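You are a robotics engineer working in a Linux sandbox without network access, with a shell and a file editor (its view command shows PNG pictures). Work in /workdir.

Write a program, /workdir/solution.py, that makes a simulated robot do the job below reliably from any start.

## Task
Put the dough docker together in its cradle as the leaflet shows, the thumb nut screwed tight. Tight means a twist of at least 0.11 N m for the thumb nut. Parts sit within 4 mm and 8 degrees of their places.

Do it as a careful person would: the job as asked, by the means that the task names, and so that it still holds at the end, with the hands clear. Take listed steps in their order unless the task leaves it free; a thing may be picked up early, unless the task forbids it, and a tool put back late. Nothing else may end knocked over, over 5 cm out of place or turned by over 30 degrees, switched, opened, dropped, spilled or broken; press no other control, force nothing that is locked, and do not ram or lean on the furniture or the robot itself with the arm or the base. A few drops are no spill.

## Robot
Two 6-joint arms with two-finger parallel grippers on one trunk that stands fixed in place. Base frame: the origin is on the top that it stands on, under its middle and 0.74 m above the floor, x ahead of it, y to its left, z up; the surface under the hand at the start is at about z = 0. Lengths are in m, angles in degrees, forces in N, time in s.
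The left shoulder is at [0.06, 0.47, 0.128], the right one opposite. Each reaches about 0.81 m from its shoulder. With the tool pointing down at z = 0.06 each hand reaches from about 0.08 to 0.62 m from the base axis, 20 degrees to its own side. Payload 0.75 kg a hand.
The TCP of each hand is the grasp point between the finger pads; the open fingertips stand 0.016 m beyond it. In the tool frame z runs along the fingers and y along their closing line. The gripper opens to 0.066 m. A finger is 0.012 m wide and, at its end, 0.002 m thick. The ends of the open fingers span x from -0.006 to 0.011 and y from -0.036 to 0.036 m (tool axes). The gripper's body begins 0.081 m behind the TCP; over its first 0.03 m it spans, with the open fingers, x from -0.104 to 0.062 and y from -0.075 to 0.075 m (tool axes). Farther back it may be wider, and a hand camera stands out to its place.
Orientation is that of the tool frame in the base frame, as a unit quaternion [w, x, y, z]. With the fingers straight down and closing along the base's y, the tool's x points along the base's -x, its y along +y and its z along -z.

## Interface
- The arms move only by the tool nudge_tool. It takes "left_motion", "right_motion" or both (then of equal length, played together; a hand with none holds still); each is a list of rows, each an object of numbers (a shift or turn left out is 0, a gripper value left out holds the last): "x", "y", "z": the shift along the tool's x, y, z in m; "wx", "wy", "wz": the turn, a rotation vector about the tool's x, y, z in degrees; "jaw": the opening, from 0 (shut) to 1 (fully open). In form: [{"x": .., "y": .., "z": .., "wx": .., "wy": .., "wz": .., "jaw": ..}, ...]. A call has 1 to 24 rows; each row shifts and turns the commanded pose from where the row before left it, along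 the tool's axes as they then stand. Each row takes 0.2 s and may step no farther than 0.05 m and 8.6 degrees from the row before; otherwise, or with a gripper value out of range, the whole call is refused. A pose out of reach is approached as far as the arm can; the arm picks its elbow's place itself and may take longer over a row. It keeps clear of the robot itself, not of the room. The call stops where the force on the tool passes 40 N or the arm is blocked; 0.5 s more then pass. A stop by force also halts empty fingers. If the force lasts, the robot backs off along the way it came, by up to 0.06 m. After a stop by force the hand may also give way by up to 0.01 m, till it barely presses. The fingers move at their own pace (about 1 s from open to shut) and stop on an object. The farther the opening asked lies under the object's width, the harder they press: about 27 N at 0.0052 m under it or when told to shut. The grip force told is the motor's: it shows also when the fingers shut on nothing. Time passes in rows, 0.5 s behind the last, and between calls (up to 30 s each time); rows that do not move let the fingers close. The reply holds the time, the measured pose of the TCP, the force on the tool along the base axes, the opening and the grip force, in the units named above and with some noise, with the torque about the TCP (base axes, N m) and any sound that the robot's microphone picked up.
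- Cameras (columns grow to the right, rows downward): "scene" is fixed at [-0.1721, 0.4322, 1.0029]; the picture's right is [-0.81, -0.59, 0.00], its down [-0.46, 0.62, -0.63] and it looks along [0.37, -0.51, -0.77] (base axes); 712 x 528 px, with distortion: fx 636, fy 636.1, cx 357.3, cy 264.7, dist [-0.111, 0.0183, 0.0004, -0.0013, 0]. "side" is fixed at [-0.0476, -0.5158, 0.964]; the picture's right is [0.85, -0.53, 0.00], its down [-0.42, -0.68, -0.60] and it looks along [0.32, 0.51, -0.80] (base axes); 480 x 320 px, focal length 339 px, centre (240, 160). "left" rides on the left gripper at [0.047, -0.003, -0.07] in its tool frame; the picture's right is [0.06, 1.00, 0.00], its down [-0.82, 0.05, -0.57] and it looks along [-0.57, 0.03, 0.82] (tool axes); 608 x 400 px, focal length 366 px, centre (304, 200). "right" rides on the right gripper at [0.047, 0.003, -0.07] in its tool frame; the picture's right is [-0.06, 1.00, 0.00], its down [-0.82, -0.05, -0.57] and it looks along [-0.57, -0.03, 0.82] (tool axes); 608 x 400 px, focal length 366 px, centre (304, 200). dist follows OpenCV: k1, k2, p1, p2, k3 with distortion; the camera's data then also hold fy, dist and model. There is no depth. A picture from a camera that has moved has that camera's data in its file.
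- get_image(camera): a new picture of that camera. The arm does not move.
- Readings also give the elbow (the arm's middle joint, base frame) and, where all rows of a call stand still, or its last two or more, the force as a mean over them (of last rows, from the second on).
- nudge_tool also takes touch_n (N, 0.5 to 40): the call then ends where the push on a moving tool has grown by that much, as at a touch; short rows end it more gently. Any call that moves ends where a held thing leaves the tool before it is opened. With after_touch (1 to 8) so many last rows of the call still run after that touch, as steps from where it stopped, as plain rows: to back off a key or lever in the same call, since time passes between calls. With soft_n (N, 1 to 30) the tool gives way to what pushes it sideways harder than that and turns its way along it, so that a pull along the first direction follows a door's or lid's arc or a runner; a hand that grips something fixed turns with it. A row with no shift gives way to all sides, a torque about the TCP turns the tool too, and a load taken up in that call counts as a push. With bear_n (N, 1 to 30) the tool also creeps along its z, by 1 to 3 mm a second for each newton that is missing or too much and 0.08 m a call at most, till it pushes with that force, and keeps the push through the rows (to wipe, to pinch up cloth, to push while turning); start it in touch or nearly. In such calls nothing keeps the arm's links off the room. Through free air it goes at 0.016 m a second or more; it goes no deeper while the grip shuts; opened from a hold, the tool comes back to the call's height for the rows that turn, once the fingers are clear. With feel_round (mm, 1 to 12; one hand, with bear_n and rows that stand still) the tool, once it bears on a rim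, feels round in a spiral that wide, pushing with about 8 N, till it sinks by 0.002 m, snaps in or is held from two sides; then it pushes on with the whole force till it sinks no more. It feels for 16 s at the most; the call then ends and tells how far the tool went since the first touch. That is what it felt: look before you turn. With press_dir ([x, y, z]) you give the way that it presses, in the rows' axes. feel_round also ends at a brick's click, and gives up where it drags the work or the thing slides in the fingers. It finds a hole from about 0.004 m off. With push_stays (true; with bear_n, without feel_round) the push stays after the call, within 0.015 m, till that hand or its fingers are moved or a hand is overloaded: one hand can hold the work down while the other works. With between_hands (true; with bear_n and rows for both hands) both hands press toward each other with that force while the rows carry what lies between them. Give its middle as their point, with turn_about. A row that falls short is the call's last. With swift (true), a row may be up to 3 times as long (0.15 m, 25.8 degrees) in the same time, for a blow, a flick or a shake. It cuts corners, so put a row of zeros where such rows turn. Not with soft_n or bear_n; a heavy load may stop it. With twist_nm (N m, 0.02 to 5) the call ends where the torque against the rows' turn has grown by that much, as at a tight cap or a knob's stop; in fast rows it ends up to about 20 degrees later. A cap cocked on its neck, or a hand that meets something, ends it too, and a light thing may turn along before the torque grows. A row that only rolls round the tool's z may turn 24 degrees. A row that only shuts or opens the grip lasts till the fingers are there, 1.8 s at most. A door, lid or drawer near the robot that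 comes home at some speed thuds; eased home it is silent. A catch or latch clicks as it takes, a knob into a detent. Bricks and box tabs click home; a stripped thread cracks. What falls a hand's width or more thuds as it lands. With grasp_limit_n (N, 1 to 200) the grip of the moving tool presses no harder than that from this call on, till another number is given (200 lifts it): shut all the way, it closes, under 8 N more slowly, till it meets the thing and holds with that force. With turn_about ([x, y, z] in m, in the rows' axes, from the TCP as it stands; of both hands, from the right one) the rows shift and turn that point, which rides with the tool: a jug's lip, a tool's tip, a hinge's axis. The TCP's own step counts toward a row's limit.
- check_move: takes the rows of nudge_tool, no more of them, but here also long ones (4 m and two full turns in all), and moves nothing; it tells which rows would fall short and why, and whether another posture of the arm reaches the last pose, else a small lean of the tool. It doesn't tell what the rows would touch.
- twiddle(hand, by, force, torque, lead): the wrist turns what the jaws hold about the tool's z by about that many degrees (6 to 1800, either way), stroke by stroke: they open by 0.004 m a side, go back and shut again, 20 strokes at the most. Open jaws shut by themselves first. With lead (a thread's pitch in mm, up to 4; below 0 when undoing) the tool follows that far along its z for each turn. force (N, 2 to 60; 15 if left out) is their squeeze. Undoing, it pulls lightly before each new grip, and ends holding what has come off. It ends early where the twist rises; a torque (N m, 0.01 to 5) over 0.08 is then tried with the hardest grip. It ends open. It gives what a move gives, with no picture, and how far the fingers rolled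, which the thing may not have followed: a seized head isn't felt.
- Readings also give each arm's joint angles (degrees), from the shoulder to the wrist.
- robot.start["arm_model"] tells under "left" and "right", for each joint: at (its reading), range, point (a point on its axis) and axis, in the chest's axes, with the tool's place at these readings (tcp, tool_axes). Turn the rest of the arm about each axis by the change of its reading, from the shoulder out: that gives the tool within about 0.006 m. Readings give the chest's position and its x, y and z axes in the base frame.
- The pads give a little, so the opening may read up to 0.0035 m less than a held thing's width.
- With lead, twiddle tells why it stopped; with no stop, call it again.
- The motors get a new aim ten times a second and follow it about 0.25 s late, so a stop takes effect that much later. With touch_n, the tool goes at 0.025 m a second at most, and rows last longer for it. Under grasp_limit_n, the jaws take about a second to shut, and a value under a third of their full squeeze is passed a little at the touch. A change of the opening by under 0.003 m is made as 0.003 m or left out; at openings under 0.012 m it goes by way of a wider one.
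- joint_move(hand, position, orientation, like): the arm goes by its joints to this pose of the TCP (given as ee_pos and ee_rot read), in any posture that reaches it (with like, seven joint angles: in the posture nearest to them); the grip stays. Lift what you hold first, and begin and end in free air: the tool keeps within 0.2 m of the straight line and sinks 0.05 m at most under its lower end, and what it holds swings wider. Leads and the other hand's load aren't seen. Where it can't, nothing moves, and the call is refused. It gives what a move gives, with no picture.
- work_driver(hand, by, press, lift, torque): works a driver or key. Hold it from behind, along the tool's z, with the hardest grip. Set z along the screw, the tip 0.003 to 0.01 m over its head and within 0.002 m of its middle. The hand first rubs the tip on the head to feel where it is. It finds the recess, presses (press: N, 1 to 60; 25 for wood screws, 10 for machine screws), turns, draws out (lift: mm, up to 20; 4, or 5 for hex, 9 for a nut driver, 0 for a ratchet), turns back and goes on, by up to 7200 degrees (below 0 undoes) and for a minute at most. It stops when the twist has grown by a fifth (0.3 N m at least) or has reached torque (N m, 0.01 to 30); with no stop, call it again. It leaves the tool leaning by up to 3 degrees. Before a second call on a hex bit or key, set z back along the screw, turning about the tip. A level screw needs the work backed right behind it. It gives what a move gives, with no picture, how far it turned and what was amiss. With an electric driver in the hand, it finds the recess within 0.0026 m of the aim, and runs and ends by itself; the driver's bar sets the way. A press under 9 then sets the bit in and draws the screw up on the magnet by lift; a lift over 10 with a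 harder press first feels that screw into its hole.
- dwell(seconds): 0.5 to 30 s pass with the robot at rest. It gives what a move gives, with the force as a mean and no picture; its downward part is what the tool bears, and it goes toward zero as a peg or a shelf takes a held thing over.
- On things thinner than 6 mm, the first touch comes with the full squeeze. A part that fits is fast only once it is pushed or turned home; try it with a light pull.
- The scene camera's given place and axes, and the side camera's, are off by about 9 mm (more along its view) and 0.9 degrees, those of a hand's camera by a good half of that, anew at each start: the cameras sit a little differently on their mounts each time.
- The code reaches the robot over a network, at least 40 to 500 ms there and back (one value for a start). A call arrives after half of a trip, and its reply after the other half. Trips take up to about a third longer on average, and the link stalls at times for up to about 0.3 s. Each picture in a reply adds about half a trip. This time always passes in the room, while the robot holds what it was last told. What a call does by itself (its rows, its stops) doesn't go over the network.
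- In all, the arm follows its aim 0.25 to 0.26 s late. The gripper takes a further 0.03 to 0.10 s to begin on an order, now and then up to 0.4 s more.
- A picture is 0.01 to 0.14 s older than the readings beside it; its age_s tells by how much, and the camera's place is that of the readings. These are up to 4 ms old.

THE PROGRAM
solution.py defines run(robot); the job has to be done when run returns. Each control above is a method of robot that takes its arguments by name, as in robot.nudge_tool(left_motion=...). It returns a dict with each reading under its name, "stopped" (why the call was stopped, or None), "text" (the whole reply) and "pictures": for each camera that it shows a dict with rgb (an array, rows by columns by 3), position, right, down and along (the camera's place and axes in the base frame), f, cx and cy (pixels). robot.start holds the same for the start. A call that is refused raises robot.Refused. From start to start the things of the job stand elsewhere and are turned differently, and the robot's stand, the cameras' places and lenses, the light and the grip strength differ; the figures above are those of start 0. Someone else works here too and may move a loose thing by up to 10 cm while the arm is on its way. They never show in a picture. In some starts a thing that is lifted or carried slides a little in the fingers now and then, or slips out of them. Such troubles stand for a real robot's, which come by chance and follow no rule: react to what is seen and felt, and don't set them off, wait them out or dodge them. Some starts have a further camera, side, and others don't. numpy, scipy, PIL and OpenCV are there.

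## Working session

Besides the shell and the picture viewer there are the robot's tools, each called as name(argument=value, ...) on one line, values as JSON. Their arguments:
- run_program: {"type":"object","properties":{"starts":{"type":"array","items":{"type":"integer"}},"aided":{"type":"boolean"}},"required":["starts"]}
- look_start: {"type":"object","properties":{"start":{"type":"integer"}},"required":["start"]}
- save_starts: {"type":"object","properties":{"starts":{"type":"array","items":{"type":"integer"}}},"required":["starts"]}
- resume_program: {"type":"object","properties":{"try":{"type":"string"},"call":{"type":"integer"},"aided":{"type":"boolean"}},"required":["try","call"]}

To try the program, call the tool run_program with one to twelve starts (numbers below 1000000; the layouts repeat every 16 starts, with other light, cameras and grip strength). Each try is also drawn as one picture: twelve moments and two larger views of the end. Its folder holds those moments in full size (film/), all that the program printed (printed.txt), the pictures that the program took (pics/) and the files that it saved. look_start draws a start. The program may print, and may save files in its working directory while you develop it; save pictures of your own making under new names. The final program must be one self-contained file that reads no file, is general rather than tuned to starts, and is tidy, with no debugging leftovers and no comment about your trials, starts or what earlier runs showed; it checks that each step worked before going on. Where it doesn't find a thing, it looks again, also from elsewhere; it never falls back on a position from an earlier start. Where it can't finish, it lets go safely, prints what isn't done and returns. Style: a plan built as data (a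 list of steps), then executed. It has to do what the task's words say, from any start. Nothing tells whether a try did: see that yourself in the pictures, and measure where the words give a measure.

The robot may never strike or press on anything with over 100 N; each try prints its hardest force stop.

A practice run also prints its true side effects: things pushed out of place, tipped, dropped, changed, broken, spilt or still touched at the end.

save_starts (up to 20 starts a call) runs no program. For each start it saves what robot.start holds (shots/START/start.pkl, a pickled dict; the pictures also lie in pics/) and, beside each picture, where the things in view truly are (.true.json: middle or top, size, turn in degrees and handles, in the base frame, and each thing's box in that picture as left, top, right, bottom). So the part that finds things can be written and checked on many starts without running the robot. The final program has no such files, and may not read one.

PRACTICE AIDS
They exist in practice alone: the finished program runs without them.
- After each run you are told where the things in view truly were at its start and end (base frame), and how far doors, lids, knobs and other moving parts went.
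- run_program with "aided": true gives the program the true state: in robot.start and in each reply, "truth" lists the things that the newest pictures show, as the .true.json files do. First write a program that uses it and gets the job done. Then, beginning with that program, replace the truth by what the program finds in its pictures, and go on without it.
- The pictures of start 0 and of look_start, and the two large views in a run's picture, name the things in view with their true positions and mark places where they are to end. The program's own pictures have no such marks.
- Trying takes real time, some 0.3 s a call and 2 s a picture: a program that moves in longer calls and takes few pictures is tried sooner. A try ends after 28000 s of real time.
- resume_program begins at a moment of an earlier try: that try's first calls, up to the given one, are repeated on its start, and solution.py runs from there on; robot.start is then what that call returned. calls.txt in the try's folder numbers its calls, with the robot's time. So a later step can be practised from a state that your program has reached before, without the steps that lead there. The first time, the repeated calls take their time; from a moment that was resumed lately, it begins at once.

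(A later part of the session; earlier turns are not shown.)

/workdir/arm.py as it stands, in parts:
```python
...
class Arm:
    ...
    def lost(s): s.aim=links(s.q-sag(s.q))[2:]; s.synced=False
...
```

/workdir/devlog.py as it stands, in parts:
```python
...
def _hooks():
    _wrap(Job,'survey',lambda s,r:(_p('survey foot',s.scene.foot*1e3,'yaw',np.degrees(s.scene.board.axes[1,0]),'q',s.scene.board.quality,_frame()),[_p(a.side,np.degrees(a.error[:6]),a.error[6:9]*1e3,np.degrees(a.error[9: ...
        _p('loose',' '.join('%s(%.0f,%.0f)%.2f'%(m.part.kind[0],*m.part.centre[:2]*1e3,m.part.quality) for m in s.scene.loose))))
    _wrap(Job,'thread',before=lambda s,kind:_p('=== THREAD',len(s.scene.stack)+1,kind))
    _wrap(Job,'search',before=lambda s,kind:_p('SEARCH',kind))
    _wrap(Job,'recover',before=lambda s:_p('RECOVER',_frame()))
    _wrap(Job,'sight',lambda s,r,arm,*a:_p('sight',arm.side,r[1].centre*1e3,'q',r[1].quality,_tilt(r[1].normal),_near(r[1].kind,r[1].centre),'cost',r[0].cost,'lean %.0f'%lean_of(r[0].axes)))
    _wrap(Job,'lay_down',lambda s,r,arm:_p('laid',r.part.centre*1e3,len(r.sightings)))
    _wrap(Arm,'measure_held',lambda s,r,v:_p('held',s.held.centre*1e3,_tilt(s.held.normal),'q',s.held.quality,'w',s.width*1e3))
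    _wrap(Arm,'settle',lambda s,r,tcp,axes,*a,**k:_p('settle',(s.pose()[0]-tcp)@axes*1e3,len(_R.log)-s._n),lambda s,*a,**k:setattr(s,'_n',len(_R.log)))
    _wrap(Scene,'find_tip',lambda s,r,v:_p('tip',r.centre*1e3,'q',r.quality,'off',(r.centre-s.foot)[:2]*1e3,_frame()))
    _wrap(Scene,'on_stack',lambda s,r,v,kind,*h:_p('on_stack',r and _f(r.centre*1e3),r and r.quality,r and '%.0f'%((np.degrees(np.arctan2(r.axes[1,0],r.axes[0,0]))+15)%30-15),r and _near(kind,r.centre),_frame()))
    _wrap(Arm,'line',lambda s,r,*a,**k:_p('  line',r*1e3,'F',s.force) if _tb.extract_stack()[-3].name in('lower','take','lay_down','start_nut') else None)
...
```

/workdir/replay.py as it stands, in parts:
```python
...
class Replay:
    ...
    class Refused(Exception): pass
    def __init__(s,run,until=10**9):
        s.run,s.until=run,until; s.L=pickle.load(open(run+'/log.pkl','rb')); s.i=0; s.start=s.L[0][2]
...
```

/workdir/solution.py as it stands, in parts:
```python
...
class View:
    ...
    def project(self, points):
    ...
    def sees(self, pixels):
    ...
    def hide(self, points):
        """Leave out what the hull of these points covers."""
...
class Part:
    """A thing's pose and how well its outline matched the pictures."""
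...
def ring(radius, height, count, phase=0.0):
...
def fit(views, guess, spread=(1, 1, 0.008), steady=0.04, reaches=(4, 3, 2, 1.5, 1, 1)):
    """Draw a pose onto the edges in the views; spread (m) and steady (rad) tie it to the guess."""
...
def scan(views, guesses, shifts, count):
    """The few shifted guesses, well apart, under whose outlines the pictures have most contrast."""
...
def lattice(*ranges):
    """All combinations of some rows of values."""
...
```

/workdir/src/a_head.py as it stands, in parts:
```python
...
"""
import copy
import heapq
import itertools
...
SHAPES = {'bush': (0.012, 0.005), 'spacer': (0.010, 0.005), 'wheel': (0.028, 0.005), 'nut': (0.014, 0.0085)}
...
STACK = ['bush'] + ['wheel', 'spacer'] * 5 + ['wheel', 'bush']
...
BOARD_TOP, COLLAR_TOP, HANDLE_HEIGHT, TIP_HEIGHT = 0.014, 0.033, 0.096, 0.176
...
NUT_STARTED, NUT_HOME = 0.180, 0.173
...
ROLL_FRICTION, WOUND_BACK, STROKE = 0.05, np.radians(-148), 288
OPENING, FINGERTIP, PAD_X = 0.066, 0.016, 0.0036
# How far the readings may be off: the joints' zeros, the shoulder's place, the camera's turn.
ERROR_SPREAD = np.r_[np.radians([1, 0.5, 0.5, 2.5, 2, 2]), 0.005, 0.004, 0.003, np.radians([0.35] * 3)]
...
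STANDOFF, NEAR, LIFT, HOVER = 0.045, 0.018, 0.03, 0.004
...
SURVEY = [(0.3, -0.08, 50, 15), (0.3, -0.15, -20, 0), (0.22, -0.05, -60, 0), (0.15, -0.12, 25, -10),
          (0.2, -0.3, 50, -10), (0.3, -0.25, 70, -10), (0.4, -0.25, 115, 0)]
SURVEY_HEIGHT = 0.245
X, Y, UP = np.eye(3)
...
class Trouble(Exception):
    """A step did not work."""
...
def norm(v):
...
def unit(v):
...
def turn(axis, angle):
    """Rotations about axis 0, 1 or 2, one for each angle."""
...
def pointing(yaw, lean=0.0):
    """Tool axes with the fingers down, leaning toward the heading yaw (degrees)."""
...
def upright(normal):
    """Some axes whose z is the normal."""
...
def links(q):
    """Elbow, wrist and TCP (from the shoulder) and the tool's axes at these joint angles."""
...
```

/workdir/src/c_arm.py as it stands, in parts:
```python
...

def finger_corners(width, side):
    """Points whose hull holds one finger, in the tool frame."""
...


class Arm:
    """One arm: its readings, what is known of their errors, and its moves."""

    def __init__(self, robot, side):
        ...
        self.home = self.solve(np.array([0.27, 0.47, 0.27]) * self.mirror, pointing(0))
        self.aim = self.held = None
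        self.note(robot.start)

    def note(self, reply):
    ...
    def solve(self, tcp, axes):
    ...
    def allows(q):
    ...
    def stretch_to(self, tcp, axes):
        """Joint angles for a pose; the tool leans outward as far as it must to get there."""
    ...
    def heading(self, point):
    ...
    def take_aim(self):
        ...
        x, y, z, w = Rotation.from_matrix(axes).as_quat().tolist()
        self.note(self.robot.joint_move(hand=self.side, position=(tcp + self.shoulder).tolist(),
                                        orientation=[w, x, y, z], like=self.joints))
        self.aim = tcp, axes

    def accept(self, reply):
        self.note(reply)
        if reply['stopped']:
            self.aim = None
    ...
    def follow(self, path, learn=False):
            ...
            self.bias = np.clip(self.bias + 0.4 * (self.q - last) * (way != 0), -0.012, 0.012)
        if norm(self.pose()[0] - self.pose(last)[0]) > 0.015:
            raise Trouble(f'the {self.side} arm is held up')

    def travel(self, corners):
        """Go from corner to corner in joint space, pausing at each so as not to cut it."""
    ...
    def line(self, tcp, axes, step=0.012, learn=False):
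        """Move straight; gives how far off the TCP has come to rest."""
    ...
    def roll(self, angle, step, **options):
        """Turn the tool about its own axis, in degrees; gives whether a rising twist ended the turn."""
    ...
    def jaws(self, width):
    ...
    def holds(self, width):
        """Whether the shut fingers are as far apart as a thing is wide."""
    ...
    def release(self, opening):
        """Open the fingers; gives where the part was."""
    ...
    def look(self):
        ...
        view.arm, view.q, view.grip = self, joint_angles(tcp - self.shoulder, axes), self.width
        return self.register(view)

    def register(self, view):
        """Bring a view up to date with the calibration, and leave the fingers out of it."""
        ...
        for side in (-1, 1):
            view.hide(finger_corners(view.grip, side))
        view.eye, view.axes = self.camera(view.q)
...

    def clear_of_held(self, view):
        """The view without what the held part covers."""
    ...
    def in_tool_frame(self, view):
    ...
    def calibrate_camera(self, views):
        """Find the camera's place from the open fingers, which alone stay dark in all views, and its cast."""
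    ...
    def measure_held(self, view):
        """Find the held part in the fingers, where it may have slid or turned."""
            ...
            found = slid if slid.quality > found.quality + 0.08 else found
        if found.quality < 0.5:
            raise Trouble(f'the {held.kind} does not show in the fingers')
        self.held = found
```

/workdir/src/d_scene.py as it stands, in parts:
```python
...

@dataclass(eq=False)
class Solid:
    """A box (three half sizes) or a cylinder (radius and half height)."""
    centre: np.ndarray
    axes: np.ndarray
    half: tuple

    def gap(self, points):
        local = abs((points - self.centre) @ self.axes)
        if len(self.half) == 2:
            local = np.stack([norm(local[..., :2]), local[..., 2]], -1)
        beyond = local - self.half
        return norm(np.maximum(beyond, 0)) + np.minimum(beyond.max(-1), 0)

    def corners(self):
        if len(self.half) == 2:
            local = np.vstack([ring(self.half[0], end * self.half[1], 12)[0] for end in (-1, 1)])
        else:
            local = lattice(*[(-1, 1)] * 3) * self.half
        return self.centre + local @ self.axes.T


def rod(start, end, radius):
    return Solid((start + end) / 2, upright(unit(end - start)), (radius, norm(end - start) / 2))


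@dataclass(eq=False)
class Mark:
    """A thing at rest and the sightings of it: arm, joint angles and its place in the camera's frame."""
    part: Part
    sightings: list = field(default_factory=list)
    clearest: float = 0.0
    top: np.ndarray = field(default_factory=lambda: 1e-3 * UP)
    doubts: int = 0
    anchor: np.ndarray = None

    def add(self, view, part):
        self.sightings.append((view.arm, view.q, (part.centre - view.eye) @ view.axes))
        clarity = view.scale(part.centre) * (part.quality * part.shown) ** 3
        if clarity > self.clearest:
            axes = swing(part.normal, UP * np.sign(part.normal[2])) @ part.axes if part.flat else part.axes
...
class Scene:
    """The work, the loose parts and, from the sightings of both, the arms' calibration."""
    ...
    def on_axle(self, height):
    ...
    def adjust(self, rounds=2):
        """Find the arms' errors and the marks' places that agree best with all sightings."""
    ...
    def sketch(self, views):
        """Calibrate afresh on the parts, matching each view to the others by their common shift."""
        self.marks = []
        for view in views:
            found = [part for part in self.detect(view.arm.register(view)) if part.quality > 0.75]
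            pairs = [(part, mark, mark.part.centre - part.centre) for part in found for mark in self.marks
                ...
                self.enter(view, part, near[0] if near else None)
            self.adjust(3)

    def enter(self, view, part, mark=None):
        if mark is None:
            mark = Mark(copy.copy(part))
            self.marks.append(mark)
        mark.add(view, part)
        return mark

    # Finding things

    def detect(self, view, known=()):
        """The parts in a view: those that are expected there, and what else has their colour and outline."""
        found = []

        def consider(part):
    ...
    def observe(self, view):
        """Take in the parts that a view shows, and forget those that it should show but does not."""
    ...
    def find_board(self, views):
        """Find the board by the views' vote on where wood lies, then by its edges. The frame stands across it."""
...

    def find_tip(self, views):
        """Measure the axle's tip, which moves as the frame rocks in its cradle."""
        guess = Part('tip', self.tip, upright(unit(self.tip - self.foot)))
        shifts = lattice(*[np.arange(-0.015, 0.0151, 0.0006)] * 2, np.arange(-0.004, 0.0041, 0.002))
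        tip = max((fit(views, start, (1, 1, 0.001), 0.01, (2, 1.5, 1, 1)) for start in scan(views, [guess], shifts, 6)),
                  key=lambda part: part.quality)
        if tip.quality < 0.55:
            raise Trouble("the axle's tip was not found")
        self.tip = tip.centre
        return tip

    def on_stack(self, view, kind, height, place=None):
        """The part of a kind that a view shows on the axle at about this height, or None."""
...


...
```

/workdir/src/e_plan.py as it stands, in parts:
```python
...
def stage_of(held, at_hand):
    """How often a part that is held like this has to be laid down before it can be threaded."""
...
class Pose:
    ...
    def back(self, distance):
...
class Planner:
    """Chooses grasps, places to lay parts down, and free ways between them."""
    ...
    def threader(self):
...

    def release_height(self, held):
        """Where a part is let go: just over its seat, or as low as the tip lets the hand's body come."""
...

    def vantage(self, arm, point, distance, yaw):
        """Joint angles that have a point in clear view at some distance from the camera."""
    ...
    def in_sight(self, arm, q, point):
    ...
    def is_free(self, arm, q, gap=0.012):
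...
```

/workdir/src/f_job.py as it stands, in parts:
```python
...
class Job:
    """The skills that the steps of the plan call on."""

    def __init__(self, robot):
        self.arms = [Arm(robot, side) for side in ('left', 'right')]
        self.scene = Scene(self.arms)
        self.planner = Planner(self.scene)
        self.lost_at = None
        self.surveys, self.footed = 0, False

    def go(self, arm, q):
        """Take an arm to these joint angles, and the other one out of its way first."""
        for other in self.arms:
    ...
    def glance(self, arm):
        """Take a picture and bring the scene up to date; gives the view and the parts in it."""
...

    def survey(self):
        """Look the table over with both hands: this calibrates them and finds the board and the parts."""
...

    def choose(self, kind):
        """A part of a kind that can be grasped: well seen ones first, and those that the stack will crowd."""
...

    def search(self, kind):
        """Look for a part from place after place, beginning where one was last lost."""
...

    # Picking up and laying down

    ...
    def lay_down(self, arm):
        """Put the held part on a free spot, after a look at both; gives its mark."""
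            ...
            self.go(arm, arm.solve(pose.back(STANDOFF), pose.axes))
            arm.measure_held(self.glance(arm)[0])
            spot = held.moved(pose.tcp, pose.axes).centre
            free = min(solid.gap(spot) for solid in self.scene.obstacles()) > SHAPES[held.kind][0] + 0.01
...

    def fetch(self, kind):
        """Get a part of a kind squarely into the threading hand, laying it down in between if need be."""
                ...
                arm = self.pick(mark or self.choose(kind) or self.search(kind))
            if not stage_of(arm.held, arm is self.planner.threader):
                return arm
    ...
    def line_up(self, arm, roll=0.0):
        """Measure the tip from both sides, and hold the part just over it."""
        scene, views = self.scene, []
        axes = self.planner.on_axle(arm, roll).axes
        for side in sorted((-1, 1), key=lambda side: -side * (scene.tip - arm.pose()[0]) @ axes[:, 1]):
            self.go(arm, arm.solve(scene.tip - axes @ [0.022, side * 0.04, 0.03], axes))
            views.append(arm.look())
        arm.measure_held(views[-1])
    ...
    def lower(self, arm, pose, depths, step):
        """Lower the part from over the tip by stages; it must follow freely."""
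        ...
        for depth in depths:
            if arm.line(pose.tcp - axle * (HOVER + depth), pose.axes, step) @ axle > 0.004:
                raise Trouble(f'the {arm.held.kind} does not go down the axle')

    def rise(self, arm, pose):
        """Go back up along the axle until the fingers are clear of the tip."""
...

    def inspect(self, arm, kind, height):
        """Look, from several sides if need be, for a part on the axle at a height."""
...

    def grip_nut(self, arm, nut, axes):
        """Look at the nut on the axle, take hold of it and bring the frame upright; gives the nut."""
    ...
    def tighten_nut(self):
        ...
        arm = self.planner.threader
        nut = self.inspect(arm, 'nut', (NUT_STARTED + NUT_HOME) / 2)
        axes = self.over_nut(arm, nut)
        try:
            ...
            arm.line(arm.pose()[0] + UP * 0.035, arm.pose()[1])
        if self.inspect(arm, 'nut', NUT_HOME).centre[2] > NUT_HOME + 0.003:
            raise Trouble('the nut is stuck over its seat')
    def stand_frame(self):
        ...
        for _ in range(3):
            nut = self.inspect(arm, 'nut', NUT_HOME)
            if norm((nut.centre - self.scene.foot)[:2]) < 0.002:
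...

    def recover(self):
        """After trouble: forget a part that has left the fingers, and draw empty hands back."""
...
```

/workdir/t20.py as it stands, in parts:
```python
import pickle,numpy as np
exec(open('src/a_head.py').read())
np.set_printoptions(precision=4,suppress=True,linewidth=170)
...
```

View /workdir/v/m.png

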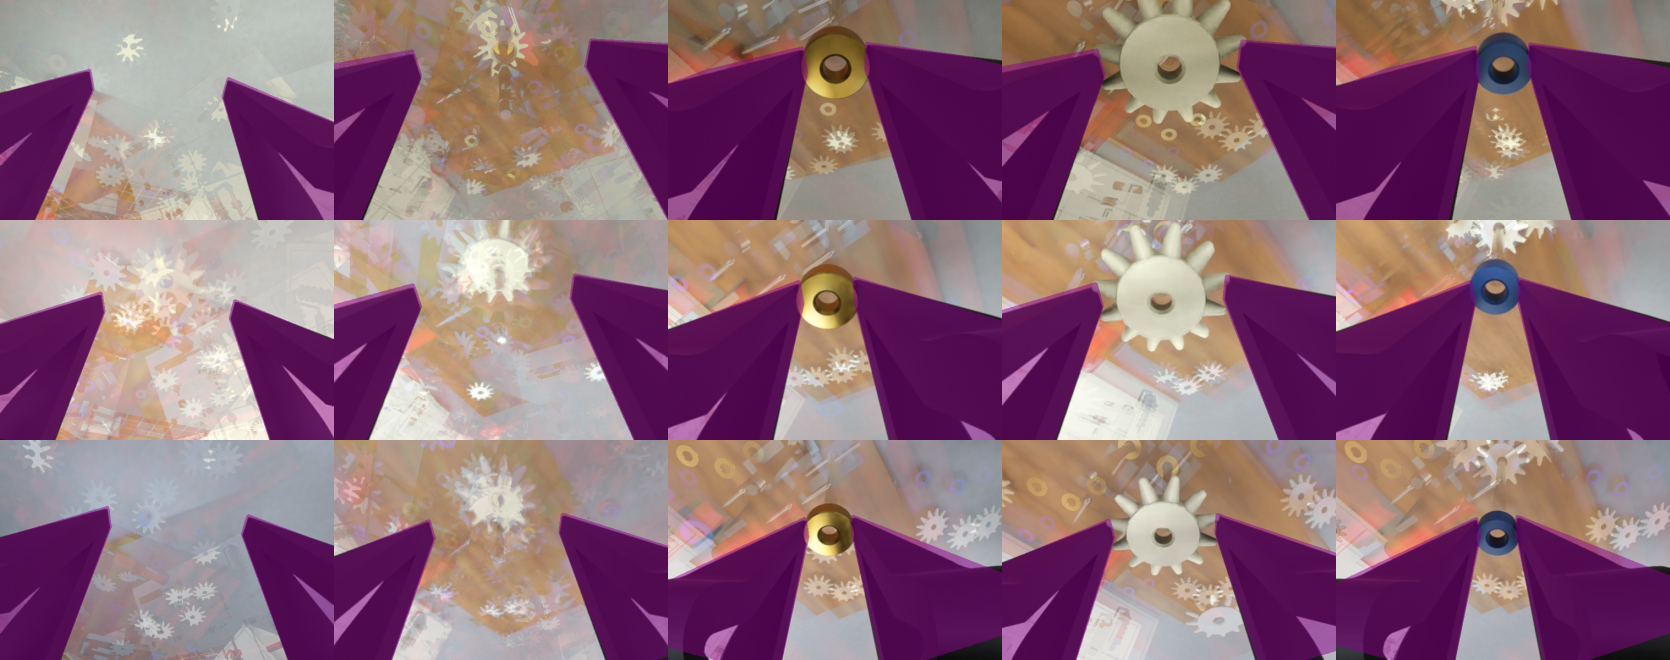

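```bash
cd /workdir && export OMP_NUM_THREADS=1 OPENBLAS_NUM_THREADS=1; cp -r src src_012 && cat > ed.py <<'E'
def sub(f,*pairs):
    s=open('/workdir/src/'+f).read()
    for a,b in zip(pairs[::2],pairs[1::2]):
        assert s.count(a)==1,(s.count(a),a); s=s.replace(a,b)
    open('/workdir/src/'+f,'w').write(s)
def between(f,start,end,new):
    s=open('/workdir/src/'+f).read(); assert s.count(start)==1,(s.count(start),start); i=s.index(start); j=s.index(end,i) if end else len(s)
    open('/workdir/src/'+f,'w').write(s[:i]+new+s[j:])
E
python - <<'E'
from ed import *
sub('a_head.py','import copy\n','import contextlib\nimport copy\n',
"# How far the readings may be off","""# Points whose hull covers a finger in its camera's pictures, from the middle of the shut grip.
FINGER = np.array([[9, 0, 16], [-1.4, 0, 16], [7.6, 3, 16], [-23.4, 5.4, -44], [18, 11, -24], [11, 50, -43]]) / 1000
# How far the readings may be off""")
between('c_arm.py','def finger_corners','class Arm','')
sub('c_arm.py','view.hide(finger_corners(view.grip, side))','view.hide((FINGER + Y * view.grip / 2) * [1, side, 1])',
'self.aim = self.held = None','self.aim = self.held = self.view = None',
"        return self.register(view)\n\n    def register","        self.view = self.register(view)\n        return view\n\n    def register",
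"""        self.note(self.robot.joint_move(hand=self.side, position=(tcp + self.shoulder).tolist(),
                                        orientation=[w, x, y, z], like=self.joints))
        self.aim = tcp, axes
""","""        try:
            self.note(self.robot.joint_move(hand=self.side, position=(tcp + self.shoulder).tolist(),
                                            orientation=[w, x, y, z], like=self.joints))
            self.aim = tcp, axes
        except self.robot.Refused:
            self.aim = links(self.q)[2:]
""",
"""> 0.015:
            raise""","""> 0.015:
            self.aim = None
            raise""",
"""        if found.quality < 0.5:
            raise""","""        if found.quality < 0.55:
            held.quality = 0.0
            raise""")
between('d_scene.py','    def find_tip','    def on_stack','''    def find_tip(self, views):
        """Measure the axle's tip, which moves as the frame rocks in its cradle."""
        guess = Part('tip', self.foot + UP * TIP_HEIGHT, upright(unit(self.tip - self.foot)))
        shifts = lattice(*[np.arange(-0.012, 0.0121, 0.0006)] * 2, (-0.002, 0, 0.002))
        starts = scan(views, [guess], shifts, 6)
        tip = max((fit(views, start, (1, 1, 0.001), 0.01, (2, 1.5, 1, 1)) for start in starts), key=lambda part: part.quality)
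        if tip.quality < 0.66 or tip.shown < 0.55 or abs(tip.centre[2] - TIP_HEIGHT) > 0.004:
            raise Trouble("the axle's tip was not found")
        self.tip = tip.centre
        return tip

''')
sub('e_plan.py','    def release_height','''    def lookouts(self, arm, axes, height):
        """Joint angles at which the tip shows well past the held part: beside it, behind it and across from it."""
        view = arm.in_tool_frame(arm.clear_of_held(arm.view))
        offsets = lattice(np.arange(-0.1, 0.05, 0.003), np.arange(-0.09, 0.091, 0.003), [height])
        around = np.vstack([ring(radius, 0.004, 12)[0] for radius in (0.005, 0.008, 0.011, 0.014)])
        q = arm.solve(self.scene.tip - offsets @ axes.T, axes)
        cost = norm(offsets) - 0.25 * view.sees(view.project(offsets[:, None] + around)).mean(1) + ~arm.allows(q)
        across = offsets[:, 1] * np.sign((self.scene.tip - arm.pose()[0]) @ axes[:, 1])
        sectors = across > 0.02, (abs(across) < 0.02) & (offsets[:, 0] < -0.02), across < -0.02
        return [q[sector][cost[sector].argmin()] for sector in sectors if cost[sector].min() < 0.5]

    def release_height''')
between('f_job.py','    def __init__','    def go(','''    def __init__(self, robot):
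        self.arms = [Arm(robot, side) for side in ('left', 'right')]
        self.scene = Scene(self.arms)
        self.planner = Planner(self.scene)
        self.lost_at = None
        self.attempt = 0
        self.footed = self.at_axle = False

''')
between('f_job.py','    def survey','    def choose','''    def tour(self):
        """Look the table over with both hands, from a little elsewhere at each attempt; gives the views."""
        views, shift = [], 0.015 * (self.attempt % 3) * (-1) ** self.attempt
        for arm in self.arms:
            arm.travel([arm.home])
        for arm in self.arms:
            arm.jaws(OPENING)
            for x, y, yaw, lean in SURVEY:
                place = np.array([x + shift, shift - y, SURVEY_HEIGHT]) * arm.mirror
                arm.travel([arm.stretch_to(place, pointing(-yaw * arm.mirror[1], lean))])
                views.append(arm.look())
            arm.travel([arm.home])
        return views

    def survey(self):
        """Calibrate the hands, and find the board and the parts."""
        views = self.tour()
        for arm in self.arms:
            arm.calibrate_camera([view for view in views if view.arm is arm])
        self.scene.sketch(views)
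        self.scene.chart(views)

''')
sub('d_scene.py',"""            self.adjust(3)

    def enter""","""            self.adjust(3)
        self.marks = []

    def chart(self, views):
        \"\"\"Find the board and all loose parts anew.\"\"\"
        self.find_board(views)
        self.loose = []
        for view in views:
            self.observe(view)
        self.adjust(4)
        self.find_board(views)
        for mark in self.loose:
            mark.anchor = mark.part.centre

    def enter""","""        self.marks = []
        for view in views:
            found""","""        self.marks, self.board, self.foot = [], None, None
        for view in views:
            found""")
between('f_job.py','    def search','    # Picking up','''    def peek(self, point, yaws):
        """Take a picture of a point on the table, if a hand can get a clear view of it."""
        arms = sorted(self.arms, key=lambda arm: norm(point - arm.shoulder))
        for arm, distance, yaw in itertools.product(arms, (0.22, 0.3), yaws):
            q = self.planner.vantage(arm, point, distance, yaw)
            if self.planner.is_free(arm, q) and self.planner.in_sight(arm, q, point):
                arm.jaws(OPENING)
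                self.go(arm, q)
                self.glance(arm)
                return

    def search(self, kind):
        """Look for a part from place after place, beginning where one was last lost."""
        scene = self.scene
        start = scene.foot if self.lost_at is None else self.lost_at * [1, 1, 0]
        points = start + lattice(np.arange(-7, 8) * 0.1, np.arange(-9, 10) * 0.12, [0])
        points = sorted(filter(scene.may_hold_parts, points), key=lambda point: norm(point - start))
        for yaws, point in itertools.product(((0, 60, -60), (90, -90, 140)), points):
            with contextlib.suppress(Trouble):
                self.peek(point, yaws)
            mark = self.choose(kind)
            if mark:
                return mark
        raise Trouble(f'no {kind} that can be grasped was found')

''')
sub('f_job.py',"""            arm.measure_held(self.glance(arm)[0])
            spot =""","""            with contextlib.suppress(Trouble):
                arm.measure_held(self.glance(arm)[0])
            spot =""",
"if not stage_of(arm.held, arm is self.planner.threader):","if arm.held.quality and not stage_of(arm.held, arm is self.planner.threader):",
'''"""Measure the tip from both sides, and hold the part just over it."""''','''"""Measure the tip from three sides, and hold the part just over it."""''',
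"""        axes = self.planner.on_axle(arm, roll).axes
        for side in sorted((-1, 1), key=lambda side: -side * (scene.tip - arm.pose()[0]) @ axes[:, 1]):
            self.go(arm, arm.solve(scene.tip - axes @ [0.022, side * 0.04, 0.03], axes))
""","""        self.at_axle = True
        for q in self.planner.lookouts(arm, self.planner.on_axle(arm, roll).axes, 0.032 + 0.01 * (self.attempt % 3)):
            self.go(arm, q)
""",
"""            if arm.line(pose.tcp - axle * (HOVER + depth), pose.axes, step) @ axle > 0.004:
""","""            short = arm.line(pose.tcp - axle * (HOVER + depth), pose.axes, step) @ axle
            if short > (0.004 if arm.force @ axle > 5 else 0.0065):
""")
between('f_job.py','    def inspect','    def grip_nut','''    def seek(self, kind, height):
        """Look, from several sides if need be, for a part on the axle at a height; gives it, or None."""
        arm, part = self.planner.threader, None
        arm.jaws(OPENING)
        for yaw in (0, 45, -45):
            axes = pointing(arm.heading(self.scene.tip) + yaw + 10 * (self.attempt % 2))
            self.go(arm, arm.solve(self.scene.tip - axes @ [-0.04, 0, 0.04], axes))
            part = self.scene.on_stack(arm.look(), kind, height)
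            if part:
                return part
        self.lost_at = self.scene.foot
        return part

    def inspect(self, kind, height):
        part = self.seek(kind, height)
        if part is None:
            raise Trouble(f'the {kind} does not show in its place on the axle')
        self.at_axle = False
        return part

    def has_landed(self, kind, height):
        """Whether a part that left the fingers near the axle has got onto it after all."""
        if not self.at_axle or self.planner.threader.held:
            return False
        part, self.at_axle = self.seek(kind, height), False
        return part is not None

    def slide_on(self, arm):
        """Take the held part down the axle and let it go."""
        pose, (radius, half) = self.line_up(arm), SHAPES[arm.held.kind]
        deepest = TIP_HEIGHT + half - self.planner.release_height(arm.held)
        try:
            self.lower(arm, pose, (0.002, 0.007, 0.012), 0.003)
            self.lower(arm, pose, np.linspace(0.012, deepest, int(deepest / 0.03) + 2)[1:], 0.006)
            arm.release(pose.opening)
        except Trouble:
            if arm.held is None or arm.holds(2 * radius):
                raise
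            arm.release(pose.opening)
        finally:
            self.rise(arm, pose)

    def thread(self, kind):
        height = self.scene.stack_top + SHAPES[kind][1]
        if not self.has_landed(kind, height):
            self.slide_on(self.fetch(kind))
            self.inspect(kind, height)
        self.scene.stack.append(kind)

    # The nut

    def start_nut(self):
        """Set the nut on the tip and give it a first turn."""
        if self.has_landed('nut', NUT_STARTED):
            return
        arm = self.fetch('nut')
        pose = self.line_up(arm, WOUND_BACK)
        try:
            self.lower(arm, pose, (0.001, 0.004), 0.003)
        except Trouble:
            self.rise(arm, pose)
            raise
        try:
            arm.line(pose.back(-HOVER - 0.006), pose.axes)
            arm.roll(STROKE - np.degrees(arm.q[5] - WOUND_BACK), 12, twist_nm=0.08)
        finally:
            arm.release(0.044)
            arm.line(pose.back(0.012), arm.pose()[1])
        self.inspect('nut', NUT_STARTED)

''')
sub('f_job.py',"""        nut = self.inspect(arm, 'nut', (NUT_STARTED + NUT_HOME) / 2)
""","""        nut = None if arm.held else self.seek('nut', (NUT_STARTED + NUT_HOME) / 2)
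        if nut is None:
            self.start_nut()
            nut = self.inspect('nut', NUT_STARTED)
""","self.inspect(arm, 'nut', NUT_HOME).centre","self.inspect('nut', NUT_HOME).centre","nut = self.inspect(arm, 'nut', NUT_HOME)","nut = self.inspect('nut', NUT_HOME)")
between('f_job.py','    def recover',None,'''    def let_go_of_lost(self):
        """Forget a part that has left the fingers, and draw back a hand that is near the table."""
        for arm in self.arms:
            if arm.held:
                arm.jaws(0)
            if arm.held and arm.width < 0.005:
                self.lost_at, arm.held = arm.pose()[0], None
            tcp, axes = arm.pose()
            if tcp[2] < 0.06:
                arm.line(tcp - axes[:, 2] * 0.03, axes)

    def recover(self):
        """Get ready for another attempt; after several, put everything down and look the table over again."""
        self.let_go_of_lost()
        if self.attempt % 4 == 0:
            self.clear()
            self.scene.chart(self.tour())

    def clear(self):
        """Put down what the hands still hold, and take them away."""
        self.let_go_of_lost()
        for arm in self.arms:
            if arm.held:
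                self.lay_down(arm)
        for arm in self.arms:
            if self.scene.board is None:
                arm.travel([arm.home])
            else:
                self.go(arm, arm.home)
''')
between('g_run.py','@dataclass',None,'''@dataclass
class Step:
    name: str
    skill: object
    arguments: tuple = ()
    attempts: int = 14


def make_plan():
    plan = [Step('find the frame and the parts', Job.survey, attempts=4)]
    plan += [Step(f'thread part {place}, a {kind}', Job.thread, (kind,)) for place, kind in enumerate(STACK, 1)]
    return plan + [Step('start the thumb nut', Job.start_nut),
                   Step('tighten the thumb nut', Job.tighten_nut, attempts=7),
                   Step('stand the frame upright', Job.stand_frame, attempts=3),
                   Step('take the hands away', Job.clear, attempts=4)]


def perform(job, step, refused):
    """Attempt a step until it has worked; gives whether it has."""
    for attempt in range(step.attempts):
        job.attempt = attempt
        try:
            if attempt:
                job.recover()
            step.skill(job, *step.arguments)
            return True
        except (Trouble, refused) as trouble:
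            print(f'{step.name}: {trouble}')
    return False


def run(robot):
    job, plan = Job(robot), make_plan()
    for index, step in enumerate(plan):
        if not perform(job, step, robot.Refused):
            print('Not done:', '; '.join(step.name for step in plan[index:]))
            perform(job, plan[-1], robot.Refused)
            return
    print('The dough docker is assembled.')
''')
E
sed -i "s/'q',r.quality,'off'/'q',r.quality,r.shown,[round(fit([w],r,(1e-4,1e-4,1e-4),0.001,(1,)).quality,2).item() for w in v],'off'/" devlog.py; python build.py dev
cat > t40.py <<'E'
"""false positives of on_stack: look for the next part in each inspect view"""
from replay import *
import types,io
def collect(run):
    mod=types.ModuleType('sol'); sys.modules['sol']=mod; G=mod.__dict__
    exec(compile(open(run+'/solution.py').read(),'solution.py','exec'),G); G['_F']=io.StringIO(); out=[]; rb=Replay(run); f=G['Scene'].on_stack
    def ft(s,view,kind,h,*a):
        r=f(s,view,kind,h,*a)
        if kind!='nut':
            n=len(s.stack)+1; k2=(G['STACK']+['nut'])[n]; r2=f(s,view,k2,0.180 if k2=='nut' else h+0.01); out.append((kind[0],r and round(float(r.quality),2),r2 and round(float(r2.quality),2)))
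        return r
    G['Scene'].on_stack=ft
    try: G['run'](rb)
    except Done: pass
    return run,out
from multiprocessing import Pool
for r in Pool(2,maxtasksperchild=1).map(collect,[r for p in sys.argv[1:] for r in sorted(glob.glob(p))],1): print(r)
E
python t40.py 'runs/012_start[19]' | tail -2
```

```text
1721 lines
('runs/012_start1', [('b', 0.86, None), ('w', 0.88, None), ('s', 0.78, None), ('w', 0.81, None), ('s', 0.79, None), ('w', 0.8, None), ('s', 0.79, None), ('w', 0.78, None), ('s', 0.81, None), ('w', 0.78, None), ('s', 0.8, None), ('w', 0.74, None), ('b', 0.79, None)])
('runs/012_start9', [('b', 0.93, None), ('w', 0.92, None), ('s', 0.84, None), ('w', 0.8, None), ('s', 0.84, None), ('w', 0.8, None), ('s', 0.82, None), ('w', 0.81, None), ('s', 0.78, None), ('w', 0.8, None), ('s', 0.81, None), ('w', 0.81, None), ('b', 0.82, None)])
```

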